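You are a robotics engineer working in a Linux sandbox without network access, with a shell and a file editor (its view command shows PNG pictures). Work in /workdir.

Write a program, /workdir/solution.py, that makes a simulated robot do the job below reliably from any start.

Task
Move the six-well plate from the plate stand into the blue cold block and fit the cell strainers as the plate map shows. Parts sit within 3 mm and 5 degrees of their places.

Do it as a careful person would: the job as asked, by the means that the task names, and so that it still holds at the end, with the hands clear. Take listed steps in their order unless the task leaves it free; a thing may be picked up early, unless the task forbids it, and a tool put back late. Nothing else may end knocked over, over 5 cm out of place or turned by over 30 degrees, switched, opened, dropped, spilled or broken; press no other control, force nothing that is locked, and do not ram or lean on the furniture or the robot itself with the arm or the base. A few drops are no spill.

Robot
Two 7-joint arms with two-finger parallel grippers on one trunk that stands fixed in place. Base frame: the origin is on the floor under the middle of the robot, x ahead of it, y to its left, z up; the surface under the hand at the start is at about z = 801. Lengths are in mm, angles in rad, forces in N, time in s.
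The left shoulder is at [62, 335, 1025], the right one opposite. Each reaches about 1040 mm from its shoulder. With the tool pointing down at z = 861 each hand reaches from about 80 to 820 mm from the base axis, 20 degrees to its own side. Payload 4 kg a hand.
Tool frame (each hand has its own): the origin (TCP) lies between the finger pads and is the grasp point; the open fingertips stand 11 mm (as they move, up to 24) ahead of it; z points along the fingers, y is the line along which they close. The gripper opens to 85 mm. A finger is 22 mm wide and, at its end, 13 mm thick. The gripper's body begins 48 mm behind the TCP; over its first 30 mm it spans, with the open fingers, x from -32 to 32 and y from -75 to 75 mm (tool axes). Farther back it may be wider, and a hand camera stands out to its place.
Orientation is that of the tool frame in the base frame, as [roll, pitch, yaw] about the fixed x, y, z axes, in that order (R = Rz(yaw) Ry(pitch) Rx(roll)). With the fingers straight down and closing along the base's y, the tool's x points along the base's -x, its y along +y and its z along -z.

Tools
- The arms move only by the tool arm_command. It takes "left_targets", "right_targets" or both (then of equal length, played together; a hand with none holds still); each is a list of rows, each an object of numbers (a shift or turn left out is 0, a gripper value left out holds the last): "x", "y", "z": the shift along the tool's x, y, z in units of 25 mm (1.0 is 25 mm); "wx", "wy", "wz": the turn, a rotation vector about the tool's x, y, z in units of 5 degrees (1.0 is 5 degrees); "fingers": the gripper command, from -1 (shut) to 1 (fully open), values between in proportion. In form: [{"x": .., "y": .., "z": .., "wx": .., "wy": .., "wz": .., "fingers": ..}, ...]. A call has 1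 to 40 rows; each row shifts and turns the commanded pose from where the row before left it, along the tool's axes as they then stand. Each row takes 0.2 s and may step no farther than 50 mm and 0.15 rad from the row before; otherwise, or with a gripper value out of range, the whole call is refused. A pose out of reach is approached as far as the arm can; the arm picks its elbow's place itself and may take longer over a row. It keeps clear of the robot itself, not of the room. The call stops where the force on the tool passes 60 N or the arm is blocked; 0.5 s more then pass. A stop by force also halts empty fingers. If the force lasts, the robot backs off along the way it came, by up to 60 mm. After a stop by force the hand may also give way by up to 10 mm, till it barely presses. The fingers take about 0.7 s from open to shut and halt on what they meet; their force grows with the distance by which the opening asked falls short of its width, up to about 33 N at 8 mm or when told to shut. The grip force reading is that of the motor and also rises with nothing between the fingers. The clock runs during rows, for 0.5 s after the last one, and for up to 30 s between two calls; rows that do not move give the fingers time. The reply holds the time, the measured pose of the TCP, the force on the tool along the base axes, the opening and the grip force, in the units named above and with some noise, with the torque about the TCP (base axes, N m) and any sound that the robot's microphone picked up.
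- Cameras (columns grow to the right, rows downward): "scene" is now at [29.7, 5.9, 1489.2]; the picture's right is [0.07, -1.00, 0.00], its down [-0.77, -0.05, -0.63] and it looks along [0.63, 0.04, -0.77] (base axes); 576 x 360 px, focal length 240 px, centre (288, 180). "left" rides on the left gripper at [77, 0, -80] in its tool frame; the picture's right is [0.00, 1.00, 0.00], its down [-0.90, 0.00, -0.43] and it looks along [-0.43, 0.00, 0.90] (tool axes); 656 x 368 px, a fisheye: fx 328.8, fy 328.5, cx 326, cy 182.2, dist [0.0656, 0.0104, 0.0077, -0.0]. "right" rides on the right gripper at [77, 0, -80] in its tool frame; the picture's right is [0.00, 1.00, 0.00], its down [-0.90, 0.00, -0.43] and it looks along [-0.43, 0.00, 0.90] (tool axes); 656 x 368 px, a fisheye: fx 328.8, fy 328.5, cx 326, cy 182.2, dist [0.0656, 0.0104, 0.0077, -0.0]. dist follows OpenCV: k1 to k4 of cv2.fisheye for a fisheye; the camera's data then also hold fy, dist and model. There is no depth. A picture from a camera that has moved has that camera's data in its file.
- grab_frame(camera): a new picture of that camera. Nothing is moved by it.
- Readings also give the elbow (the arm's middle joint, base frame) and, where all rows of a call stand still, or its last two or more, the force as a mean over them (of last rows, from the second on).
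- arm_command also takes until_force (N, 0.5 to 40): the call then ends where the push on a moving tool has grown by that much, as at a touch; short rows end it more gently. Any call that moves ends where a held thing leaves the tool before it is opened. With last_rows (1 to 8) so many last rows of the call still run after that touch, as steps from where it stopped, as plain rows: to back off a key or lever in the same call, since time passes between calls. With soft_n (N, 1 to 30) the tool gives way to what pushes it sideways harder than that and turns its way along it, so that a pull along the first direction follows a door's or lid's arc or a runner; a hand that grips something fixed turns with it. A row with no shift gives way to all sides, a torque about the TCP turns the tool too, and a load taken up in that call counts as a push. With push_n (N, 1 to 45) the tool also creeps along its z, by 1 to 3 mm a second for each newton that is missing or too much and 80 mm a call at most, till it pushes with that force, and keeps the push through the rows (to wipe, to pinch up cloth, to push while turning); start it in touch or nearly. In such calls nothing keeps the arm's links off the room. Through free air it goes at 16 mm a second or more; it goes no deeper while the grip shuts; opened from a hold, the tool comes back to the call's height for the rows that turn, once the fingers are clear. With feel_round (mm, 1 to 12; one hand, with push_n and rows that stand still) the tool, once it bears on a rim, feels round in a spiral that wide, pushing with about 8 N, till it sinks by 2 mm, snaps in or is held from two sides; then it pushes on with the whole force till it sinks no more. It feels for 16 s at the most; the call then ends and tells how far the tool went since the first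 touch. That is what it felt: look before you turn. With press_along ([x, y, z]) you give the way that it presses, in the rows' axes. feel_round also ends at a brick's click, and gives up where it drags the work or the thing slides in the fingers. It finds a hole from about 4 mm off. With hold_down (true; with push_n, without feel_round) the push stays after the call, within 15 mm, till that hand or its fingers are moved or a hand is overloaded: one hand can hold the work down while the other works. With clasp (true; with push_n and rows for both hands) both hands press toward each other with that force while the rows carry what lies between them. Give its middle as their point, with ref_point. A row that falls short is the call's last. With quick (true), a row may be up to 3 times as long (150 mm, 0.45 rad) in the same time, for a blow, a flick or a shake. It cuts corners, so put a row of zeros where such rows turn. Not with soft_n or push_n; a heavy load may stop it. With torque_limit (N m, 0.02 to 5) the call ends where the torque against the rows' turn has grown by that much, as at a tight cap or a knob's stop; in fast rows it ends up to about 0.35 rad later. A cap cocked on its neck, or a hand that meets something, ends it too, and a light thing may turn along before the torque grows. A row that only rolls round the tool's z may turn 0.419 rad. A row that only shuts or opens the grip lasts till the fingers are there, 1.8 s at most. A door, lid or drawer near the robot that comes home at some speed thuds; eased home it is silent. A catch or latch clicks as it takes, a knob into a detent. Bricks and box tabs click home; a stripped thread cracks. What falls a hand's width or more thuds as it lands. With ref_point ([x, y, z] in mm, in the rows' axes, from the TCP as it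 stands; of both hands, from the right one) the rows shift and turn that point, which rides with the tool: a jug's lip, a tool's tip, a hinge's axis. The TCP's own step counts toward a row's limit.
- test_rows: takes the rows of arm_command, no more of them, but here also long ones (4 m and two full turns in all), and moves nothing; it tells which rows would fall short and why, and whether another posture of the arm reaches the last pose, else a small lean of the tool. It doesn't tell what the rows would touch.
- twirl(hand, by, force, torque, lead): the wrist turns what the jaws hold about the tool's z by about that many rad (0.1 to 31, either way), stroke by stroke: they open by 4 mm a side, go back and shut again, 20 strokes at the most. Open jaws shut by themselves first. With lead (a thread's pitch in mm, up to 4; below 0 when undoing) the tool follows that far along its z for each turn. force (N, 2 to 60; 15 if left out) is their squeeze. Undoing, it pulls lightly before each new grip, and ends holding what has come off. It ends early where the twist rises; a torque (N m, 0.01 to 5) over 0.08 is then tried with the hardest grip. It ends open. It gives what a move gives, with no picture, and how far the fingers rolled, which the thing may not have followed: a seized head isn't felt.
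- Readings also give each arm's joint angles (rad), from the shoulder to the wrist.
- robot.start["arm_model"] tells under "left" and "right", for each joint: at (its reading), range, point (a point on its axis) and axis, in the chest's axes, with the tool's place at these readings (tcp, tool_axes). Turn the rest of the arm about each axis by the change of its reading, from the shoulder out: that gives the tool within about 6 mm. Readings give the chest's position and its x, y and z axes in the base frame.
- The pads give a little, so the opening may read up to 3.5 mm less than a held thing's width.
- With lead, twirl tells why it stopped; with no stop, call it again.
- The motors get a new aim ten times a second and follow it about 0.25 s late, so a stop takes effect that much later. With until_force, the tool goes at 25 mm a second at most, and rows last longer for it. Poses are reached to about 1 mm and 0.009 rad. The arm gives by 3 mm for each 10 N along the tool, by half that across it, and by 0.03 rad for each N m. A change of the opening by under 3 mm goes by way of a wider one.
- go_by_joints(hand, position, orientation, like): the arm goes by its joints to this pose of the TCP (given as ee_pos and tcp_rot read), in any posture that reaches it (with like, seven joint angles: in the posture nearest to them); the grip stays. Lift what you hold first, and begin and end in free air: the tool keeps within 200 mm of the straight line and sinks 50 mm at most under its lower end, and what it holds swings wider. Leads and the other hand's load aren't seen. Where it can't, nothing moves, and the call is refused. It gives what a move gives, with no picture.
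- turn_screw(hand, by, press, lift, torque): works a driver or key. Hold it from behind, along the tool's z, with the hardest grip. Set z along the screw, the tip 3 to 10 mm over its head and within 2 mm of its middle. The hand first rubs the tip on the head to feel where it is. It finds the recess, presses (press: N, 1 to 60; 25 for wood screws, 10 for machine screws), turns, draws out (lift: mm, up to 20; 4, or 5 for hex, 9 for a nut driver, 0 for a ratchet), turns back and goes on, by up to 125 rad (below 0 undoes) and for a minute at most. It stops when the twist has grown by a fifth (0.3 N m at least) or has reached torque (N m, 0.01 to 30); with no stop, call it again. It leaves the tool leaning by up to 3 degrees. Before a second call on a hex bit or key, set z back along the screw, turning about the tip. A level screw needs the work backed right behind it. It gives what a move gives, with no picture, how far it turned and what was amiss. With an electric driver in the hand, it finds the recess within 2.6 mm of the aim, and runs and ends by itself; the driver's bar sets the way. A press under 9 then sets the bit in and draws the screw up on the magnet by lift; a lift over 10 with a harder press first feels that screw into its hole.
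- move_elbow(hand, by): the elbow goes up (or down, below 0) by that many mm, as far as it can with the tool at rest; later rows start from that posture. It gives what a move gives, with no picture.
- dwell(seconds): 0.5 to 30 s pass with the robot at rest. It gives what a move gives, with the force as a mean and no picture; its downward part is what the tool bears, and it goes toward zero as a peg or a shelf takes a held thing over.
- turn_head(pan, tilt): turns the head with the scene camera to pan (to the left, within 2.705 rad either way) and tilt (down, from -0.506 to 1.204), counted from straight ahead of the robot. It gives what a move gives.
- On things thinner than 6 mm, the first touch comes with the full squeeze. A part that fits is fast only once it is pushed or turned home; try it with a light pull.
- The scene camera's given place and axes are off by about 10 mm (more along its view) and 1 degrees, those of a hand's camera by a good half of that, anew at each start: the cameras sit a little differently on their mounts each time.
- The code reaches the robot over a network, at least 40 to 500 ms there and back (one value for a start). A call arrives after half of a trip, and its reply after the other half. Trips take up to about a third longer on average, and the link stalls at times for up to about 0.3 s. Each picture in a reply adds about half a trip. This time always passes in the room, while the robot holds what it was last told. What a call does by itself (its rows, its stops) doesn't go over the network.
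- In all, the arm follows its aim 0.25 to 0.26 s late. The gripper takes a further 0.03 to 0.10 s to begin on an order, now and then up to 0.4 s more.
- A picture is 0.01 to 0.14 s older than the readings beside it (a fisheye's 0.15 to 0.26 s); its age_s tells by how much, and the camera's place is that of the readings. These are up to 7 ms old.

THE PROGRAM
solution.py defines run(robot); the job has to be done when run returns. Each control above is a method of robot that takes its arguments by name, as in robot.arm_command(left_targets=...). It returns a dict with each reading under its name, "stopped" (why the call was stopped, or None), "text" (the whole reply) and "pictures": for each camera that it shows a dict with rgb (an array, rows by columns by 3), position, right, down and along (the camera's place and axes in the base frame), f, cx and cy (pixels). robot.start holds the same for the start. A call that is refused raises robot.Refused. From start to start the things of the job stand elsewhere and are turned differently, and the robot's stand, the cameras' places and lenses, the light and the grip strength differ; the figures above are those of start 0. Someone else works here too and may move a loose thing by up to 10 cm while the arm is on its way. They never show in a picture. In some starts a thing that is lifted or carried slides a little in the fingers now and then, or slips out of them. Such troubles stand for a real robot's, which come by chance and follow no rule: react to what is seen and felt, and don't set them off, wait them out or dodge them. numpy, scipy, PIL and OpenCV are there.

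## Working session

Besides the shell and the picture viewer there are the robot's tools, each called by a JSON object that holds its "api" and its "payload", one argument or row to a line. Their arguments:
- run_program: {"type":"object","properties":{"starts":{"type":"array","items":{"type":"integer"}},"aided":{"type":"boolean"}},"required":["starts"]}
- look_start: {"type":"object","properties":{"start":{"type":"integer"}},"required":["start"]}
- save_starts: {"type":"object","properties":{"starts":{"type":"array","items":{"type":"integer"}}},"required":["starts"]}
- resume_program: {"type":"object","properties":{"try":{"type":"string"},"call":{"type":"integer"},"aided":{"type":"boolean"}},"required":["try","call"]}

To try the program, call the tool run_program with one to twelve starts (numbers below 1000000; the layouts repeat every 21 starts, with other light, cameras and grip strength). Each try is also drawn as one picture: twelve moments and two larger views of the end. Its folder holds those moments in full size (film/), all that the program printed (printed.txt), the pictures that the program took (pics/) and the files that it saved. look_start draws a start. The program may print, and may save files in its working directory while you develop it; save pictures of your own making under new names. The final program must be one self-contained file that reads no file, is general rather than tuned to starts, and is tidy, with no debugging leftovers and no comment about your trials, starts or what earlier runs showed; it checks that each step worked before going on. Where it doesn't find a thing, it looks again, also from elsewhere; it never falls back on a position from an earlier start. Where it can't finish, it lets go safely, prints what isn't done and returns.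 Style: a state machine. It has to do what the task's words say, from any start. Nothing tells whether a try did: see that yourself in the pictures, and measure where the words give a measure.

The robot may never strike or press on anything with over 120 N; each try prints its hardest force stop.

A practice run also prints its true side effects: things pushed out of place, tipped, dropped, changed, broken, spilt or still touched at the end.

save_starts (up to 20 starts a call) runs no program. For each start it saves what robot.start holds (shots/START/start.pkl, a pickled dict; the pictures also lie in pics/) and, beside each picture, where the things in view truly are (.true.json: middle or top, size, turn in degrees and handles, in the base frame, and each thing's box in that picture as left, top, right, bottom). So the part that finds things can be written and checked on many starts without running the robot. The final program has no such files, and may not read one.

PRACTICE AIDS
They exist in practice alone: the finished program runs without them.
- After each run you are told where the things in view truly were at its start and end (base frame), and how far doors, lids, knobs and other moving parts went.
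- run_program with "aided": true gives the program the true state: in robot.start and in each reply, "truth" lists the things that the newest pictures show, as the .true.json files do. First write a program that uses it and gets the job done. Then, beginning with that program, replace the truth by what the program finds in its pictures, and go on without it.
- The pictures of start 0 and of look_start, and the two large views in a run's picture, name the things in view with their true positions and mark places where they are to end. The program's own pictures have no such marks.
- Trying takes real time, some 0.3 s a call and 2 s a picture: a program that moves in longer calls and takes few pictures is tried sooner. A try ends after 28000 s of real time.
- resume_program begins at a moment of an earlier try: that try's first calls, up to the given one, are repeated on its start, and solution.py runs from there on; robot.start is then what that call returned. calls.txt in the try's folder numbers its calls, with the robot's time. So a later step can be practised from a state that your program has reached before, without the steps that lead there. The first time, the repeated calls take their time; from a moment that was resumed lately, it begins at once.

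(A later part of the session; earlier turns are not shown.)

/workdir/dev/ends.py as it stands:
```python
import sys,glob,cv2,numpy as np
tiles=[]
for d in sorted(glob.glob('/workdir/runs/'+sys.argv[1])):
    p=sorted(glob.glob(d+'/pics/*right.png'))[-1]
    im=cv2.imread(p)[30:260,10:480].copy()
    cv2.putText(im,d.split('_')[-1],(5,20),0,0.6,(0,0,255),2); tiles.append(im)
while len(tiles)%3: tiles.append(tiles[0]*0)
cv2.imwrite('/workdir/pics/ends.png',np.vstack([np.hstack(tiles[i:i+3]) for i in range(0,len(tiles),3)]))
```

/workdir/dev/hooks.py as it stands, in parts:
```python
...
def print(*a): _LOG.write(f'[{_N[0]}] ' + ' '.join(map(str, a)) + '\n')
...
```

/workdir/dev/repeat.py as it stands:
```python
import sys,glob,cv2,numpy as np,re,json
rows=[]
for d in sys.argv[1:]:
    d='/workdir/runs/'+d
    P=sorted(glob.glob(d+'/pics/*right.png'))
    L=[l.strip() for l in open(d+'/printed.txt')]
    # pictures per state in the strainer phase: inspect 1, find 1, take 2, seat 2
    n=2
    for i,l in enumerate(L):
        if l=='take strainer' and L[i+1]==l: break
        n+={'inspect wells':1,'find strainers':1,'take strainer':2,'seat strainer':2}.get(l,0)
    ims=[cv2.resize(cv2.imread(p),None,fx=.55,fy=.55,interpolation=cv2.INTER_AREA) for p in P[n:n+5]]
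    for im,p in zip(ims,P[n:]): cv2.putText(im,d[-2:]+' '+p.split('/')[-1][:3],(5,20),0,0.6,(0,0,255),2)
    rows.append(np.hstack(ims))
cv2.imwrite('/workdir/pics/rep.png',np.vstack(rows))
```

```bash
cd /workdir && python dev/ends.py '022_*' && python - <<'E'
import glob,cv2,numpy as np
rows=[]
for d,a in (('022_start77713',9),('022_start840000',9)):
    P=sorted(glob.glob(f'/workdir/runs/{d}/pics/*left.png')); print([p[-12:-9] for p in P])
    ims=[cv2.resize(cv2.imread(p),None,fx=.7,fy=.7,interpolation=cv2.INTER_AREA) for p in P[a:a+6]]
    for im,p in zip(ims,P[a:]): cv2.putText(im,d[9:]+' '+p.split('/')[-1][:3],(5,20),0,0.6,(0,0,255),2)
    rows+=[np.hstack(ims[:3]),np.hstack(ims[3:])]
cv2.imwrite('/workdir/pics/z55.png',np.vstack(rows))
E
for d in 022_start2111 022_start630013; do echo $d; awk '{d=$2-p; p=$2; printf "%s:%s%.1f ", $1, substr($4,1,1), d}' runs/$d/calls.txt; echo; done
```

```text
['000', '008', '014', '018', '021', '026', '030', '034', '038', '045', '050', '054', '060', '064', '068', '077']
['000', '008', '014', '018', '021', '026', '030', '034', '037', '045', '052', '056', '060', '063', '071', '076', '080', '088']
022_start2111
1:g7.8 2:d1.3 3:g0.2 4:g11.9 5:d1.2 6:g0.3 7:t4.8 8:g0.3 9:a3.0 10:a1.0 11:d1.3 12:g0.3 13:a2.3 14:a1.0 15:d1.3 16:g0.3 17:a1.7 18:d1.2 19:g0.3 20:a2.4 21:a1.5 22:d1.2 23:g0.3 24:a8.5 25:d1.3 26:g0.2 27:a5.6 28:d1.3 29:g0.3 30:a2.9 31:d1.3 32:g0.3 33:a1.6 34:a2.7 35:a1.7 36:a1.5 37:d1.3 38:g0.3 39:a5.6 40:a1.2 41:d1.3 42:g0.3 43:a2.1 44:d1.2 45:g0.3 46:a1.4 47:a1.9 48:a1.2 49:a1.0 50:a1.1 51:d1.3 52:g0.2 53:a1.5 54:a3.4 55:a4.2 56:d1.2 57:g0.3 58:a3.2 59:d1.2 60:g0.3 61:a3.2 62:d1.3 63:g0.3 64:a2.9 65:d1.3 66:g0.3 67:a2.5 68:a1.4 69:a3.0 70:d1.2 71:g0.3 72:a1.5 73:d1.3 74:g0.2 75:a1.5 76:a1.8 77:a1.1 78:a1.2 79:a1.5 80:d1.2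 81:g0.3 82:a3.3 83:d1.2 84:g0.3 85:a3.1 86:d1.3 87:g0.2 88:a2.3 89:a1.2 90:a2.8 91:d1.3 92:g0.2 93:a1.6 94:d1.3 95:g0.3 96:a1.4 97:a2.2 98:a1.2 99:a1.1 100:a1.5 101:d1.3 102:g0.3 103:a3.1 104:d1.3 105:g0.3 106:a2.8 107:d1.3 108:g0.2 109:a2.5 110:a1.2 111:a4.6 112:d1.3 113:g0.3 114:a1.3 115:d1.2 116:g0.3 117:a1.3 118:a1.6 119:a1.4 120:a19.4 121:a1.2 122:a0.9 123:a3.2 124:d1.3 125:g0.2 126:a3.2 127:d1.4 128:g0.2 129:a2.5 130:a1.0 131:d1.3 132:g0.2 133:a2.5 134:a1.2 135:a2.7 136:a1.0 137:d1.3 138:g0.2 139:a1.4 140:d1.3 141:g0.2 142:a1.4 143:a2.0 144:a1.2 145:a1.0 146:a1.4 147:a1.0 148:d1.2 149:g0.3 150:a3.3 151:a1.0 152:d1.3 153:g0.2 154:a1.8 155:d1.2 156:g0.3 157:a2.4 158:a1.4 159:a2.9 160:a0.9 161:d1.3 162:g0.3 163:a1.4 164:a1.0 165:d1.3 166:g0.2 167:a1.5 168:a2.1 169:a1.2 170:a1.0 171:a2.7 172:d1.2 173:g0.3 174:a4.0 175:d1.3 176:g0.2 177:a3.1 178:a0.9 179:d1.3 180:g0.3 181:a3.0 182:a1.4 183:a3.6 184:a1.1 185:d1.3 186:g0.4 187:a1.4 188:d1.2 189:g0.3 190:a1.4 191:a2.2 192:a1.3 193:a1.0 194:a2.6 195:d1.2 196:g0.3 197:a2.8 198:a1.0 
022_start630013
1:g8.0 2:d1.3 3:g0.3 4:g11.6 5:d1.3 6:g0.4 7:t4.1 8:g0.3 9:a3.9 10:a1.8 11:d1.3 12:g0.3 13:a2.7 14:a1.0 15:d1.3 16:g0.4 17:a1.7 18:d1.3 19:g0.3 20:a3.1 21:a1.0 22:a1.4 23:d1.3 24:g0.3 25:a14.3 26:d1.3 27:g0.3 28:a4.3 29:d1.3 30:g0.3 31:a3.3 32:a1.0 33:d1.4 34:g0.3 35:a2.4 36:a2.1 37:a2.1 38:a1.6 39:d1.3 40:g0.4 41:a5.6 42:a1.2 43:a1.1 44:d1.3 45:g0.3 46:a2.2 47:d1.3 48:g0.3 49:a2.0 50:a1.0 51:a1.9 52:a1.2 53:a1.1 54:a1.2 55:d1.3 56:g0.3 57:a1.4 58:a3.6 59:a4.3 60:a1.7 61:d1.4 62:g0.3 63:a2.5 64:a1.0 65:d1.3 66:g0.3 67:a3.8 68:d1.3 69:g0.3 70:a2.5 71:d1.3 72:g0.3 73:a2.5 74:a1.4 75:a2.7 76:d1.3 77:g0.3 78:a1.6 79:d1.3 80:g0.3 81:a1.4 82:a2.2 83:a1.2 84:a1.0 85:a1.0 86:a1.5 87:a1.0 88:d1.3 89:g0.4 90:a3.5 91:d1.3 92:g0.4 93:a2.4 94:a1.0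 95:d1.5 96:g0.3 97:a2.4 98:a1.4 99:a2.8 100:d1.3 101:g0.4 102:a1.5 103:d1.3 104:g0.3 105:a1.5 106:a2.1 107:a1.3 108:a1.1 109:a1.1 110:a1.4 111:d1.3 112:g0.3 113:a3.4 114:d1.4 115:g0.3 116:a2.6 117:d1.2 118:g0.4 119:a2.5 120:a1.7 121:a4.1 122:d1.3 123:g0.3 124:a1.5 125:d1.3 126:g0.4 127:a1.4 128:a2.2 129:a1.4 130:a1.2 131:a3.6 132:d1.4 133:g0.3 134:a3.2 135:a1.1 136:d1.2 137:g0.4 138:a1.8 139:d1.3 140:g0.3 141:a2.4 142:a1.4 143:a3.7 144:d1.3 145:g0.4 146:a1.4 147:d1.5 148:g0.3 149:a1.6 150:a2.4 151:a1.5 152:a1.4 153:a1.0 154:a1.5 155:d1.3 156:g0.4 157:a3.5 158:d1.3 159:g0.3 160:a2.4 161:d1.4 162:g0.3 163:a2.4 164:a1.5 165:a2.8 166:d1.3 167:g0.4 168:a1.4 169:d1.4 170:g0.3 171:a1.4 172:a2.1 173:a1.2 174:a1.2 175:a2.6 176:d1.4 177:g0.3 178:a3.6 179:d1.4 180:g0.3 181:a1.7 182:d1.3 183:g0.4 184:a2.3 185:a1.5 186:a3.6 187:d1.3 188:g0.3 189:a1.4 190:d1.3 191:g0.3 192:a1.4 193:a2.4 194:a1.6 195:a1.0 196:a2.7 197:d1.4 198:g0.3 199:a2.8 
```

View /workdir/pics/ends.png

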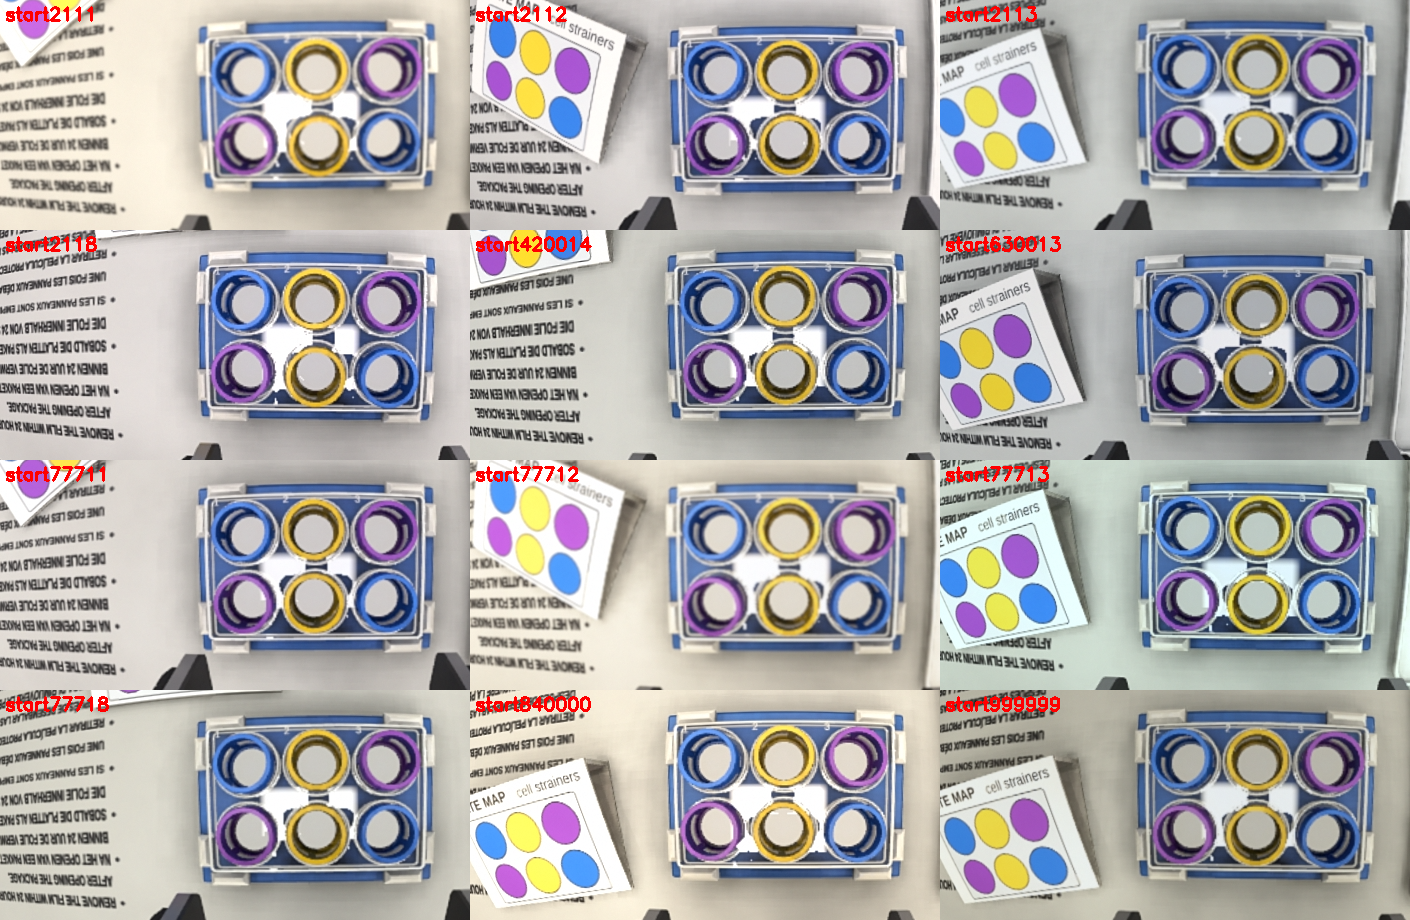

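View /workdir/pics/z55.png

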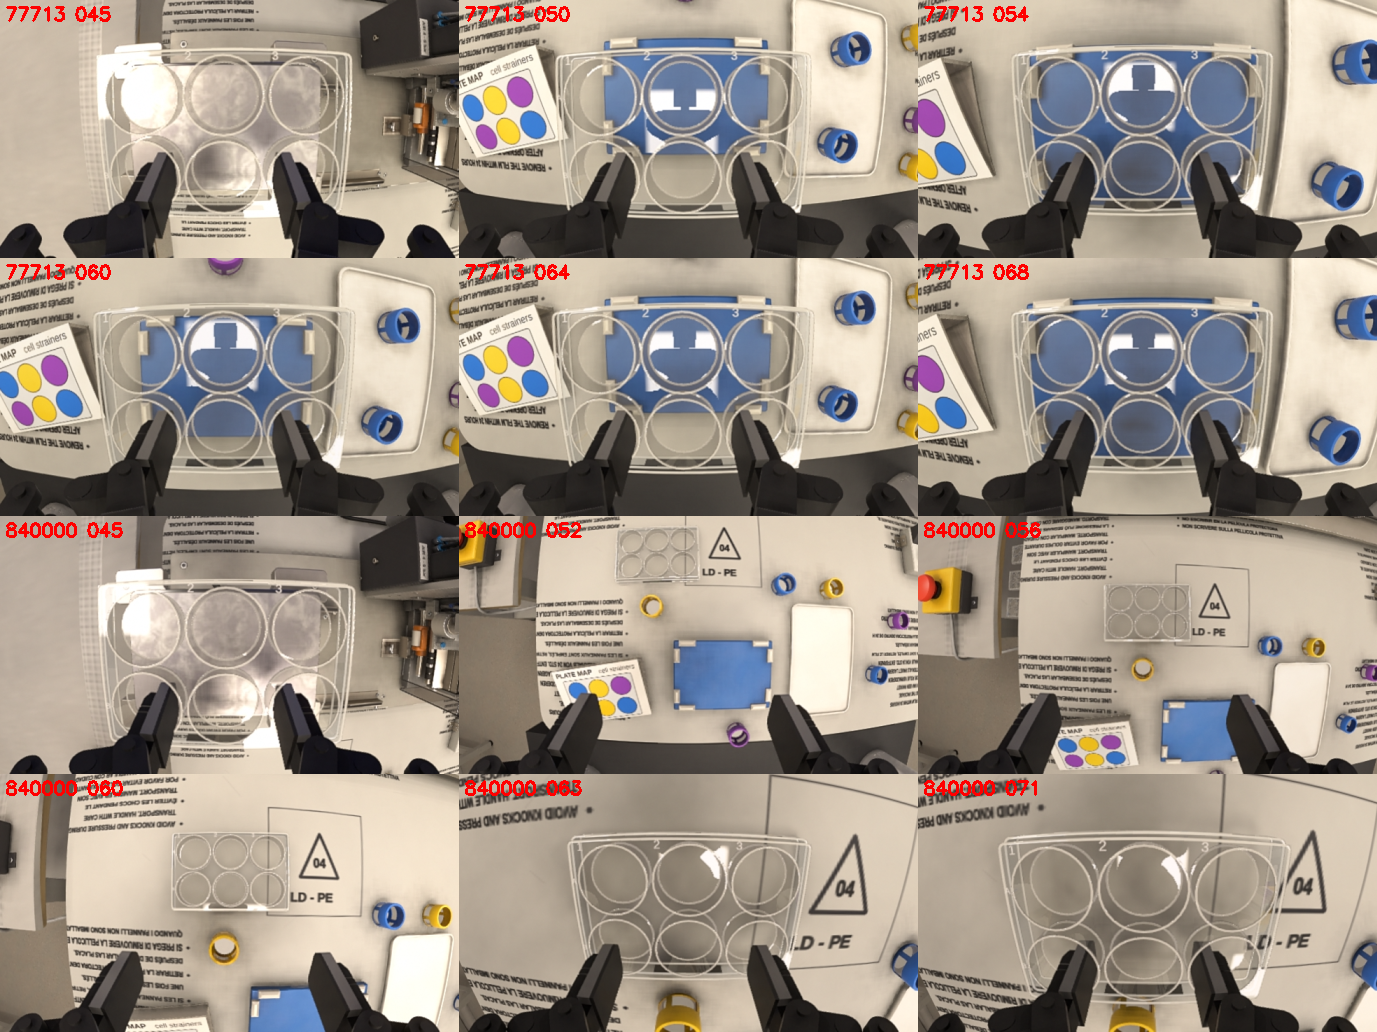

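```bash
cd /workdir && for f in runs/02[012]_*/solution.py; do cmp -s $f solution.py || echo differs $f; done; python dev/lint.py; grep -nE "dbg|open\(|truth|pickle|import " solution.py; grep -nE "^\s*#" solution.py | grep -v -- "-----"; grep -niE "trial|start [0-9]|earlier|run [0-9]" solution.py; for d in runs/02[012]_*; do echo -n "$(grep -c '^take strainer' $d/printed.txt):$(grep -c '^recover' $d/printed.txt) "; done; echo; python dev/repeat.py 022_start2118 022_start77718 022_start420014 022_start840000 022_start999999
```

```text
7:import copy
8:import itertools
9:import math
10:from collections import Counter, namedtuple
12:import cv2
13:import numpy as np
14:from scipy.optimize import least_squares
15:from scipy.spatial.transform import Rotation
24:# The origin of each part is the middle of its top; x runs along its short side, away from the robot.
203:# An outline has a row for each of its points: the point, its tangent and the way in which the image rises there.
441:# The circles at which a strainer's coloured frame ends: radius, level, and to which side the frame lies in both.
567:# How near to the shoulder's upright axis, and how far from the shoulder, the wrist may be.
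767:# A strainer that is let go within this angle of standing or lying settles so.
813:# In this order each well leaves the fingers room beside it.
860:    # Getting ready
921:    # The plate
1048:    # The strainers
1236:    # Setbacks and the end
6:0 8:0 8:0 6:0 8:0 6:0 6:0 6:0 6:0 6:0 6:0 8:0 6:0 6:0 8:0 6:1 6:0 8:0 8:0 8:0 6:0 8:0 6:0 6:0 6:0 6:0 6:0 8:0 8:0 6:0 6:0 6:0 6:1 8:0 7:1 8:0 
```

View /workdir/pics/rep.png

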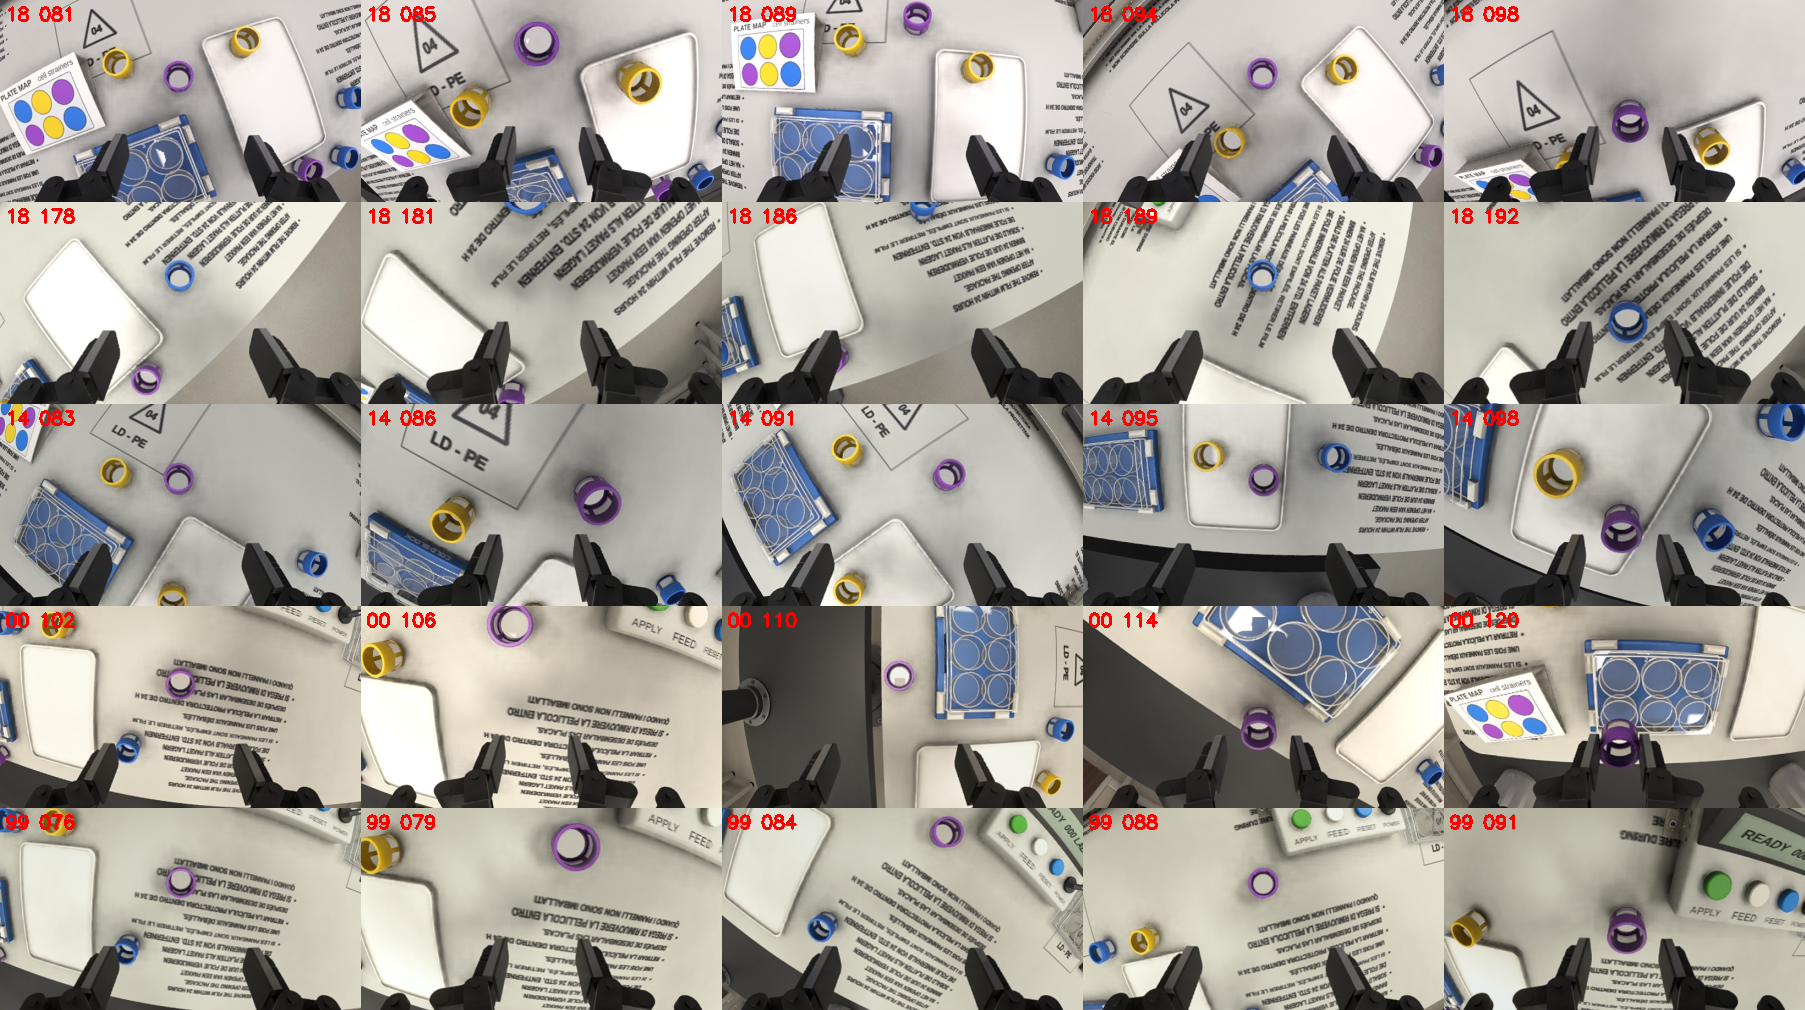

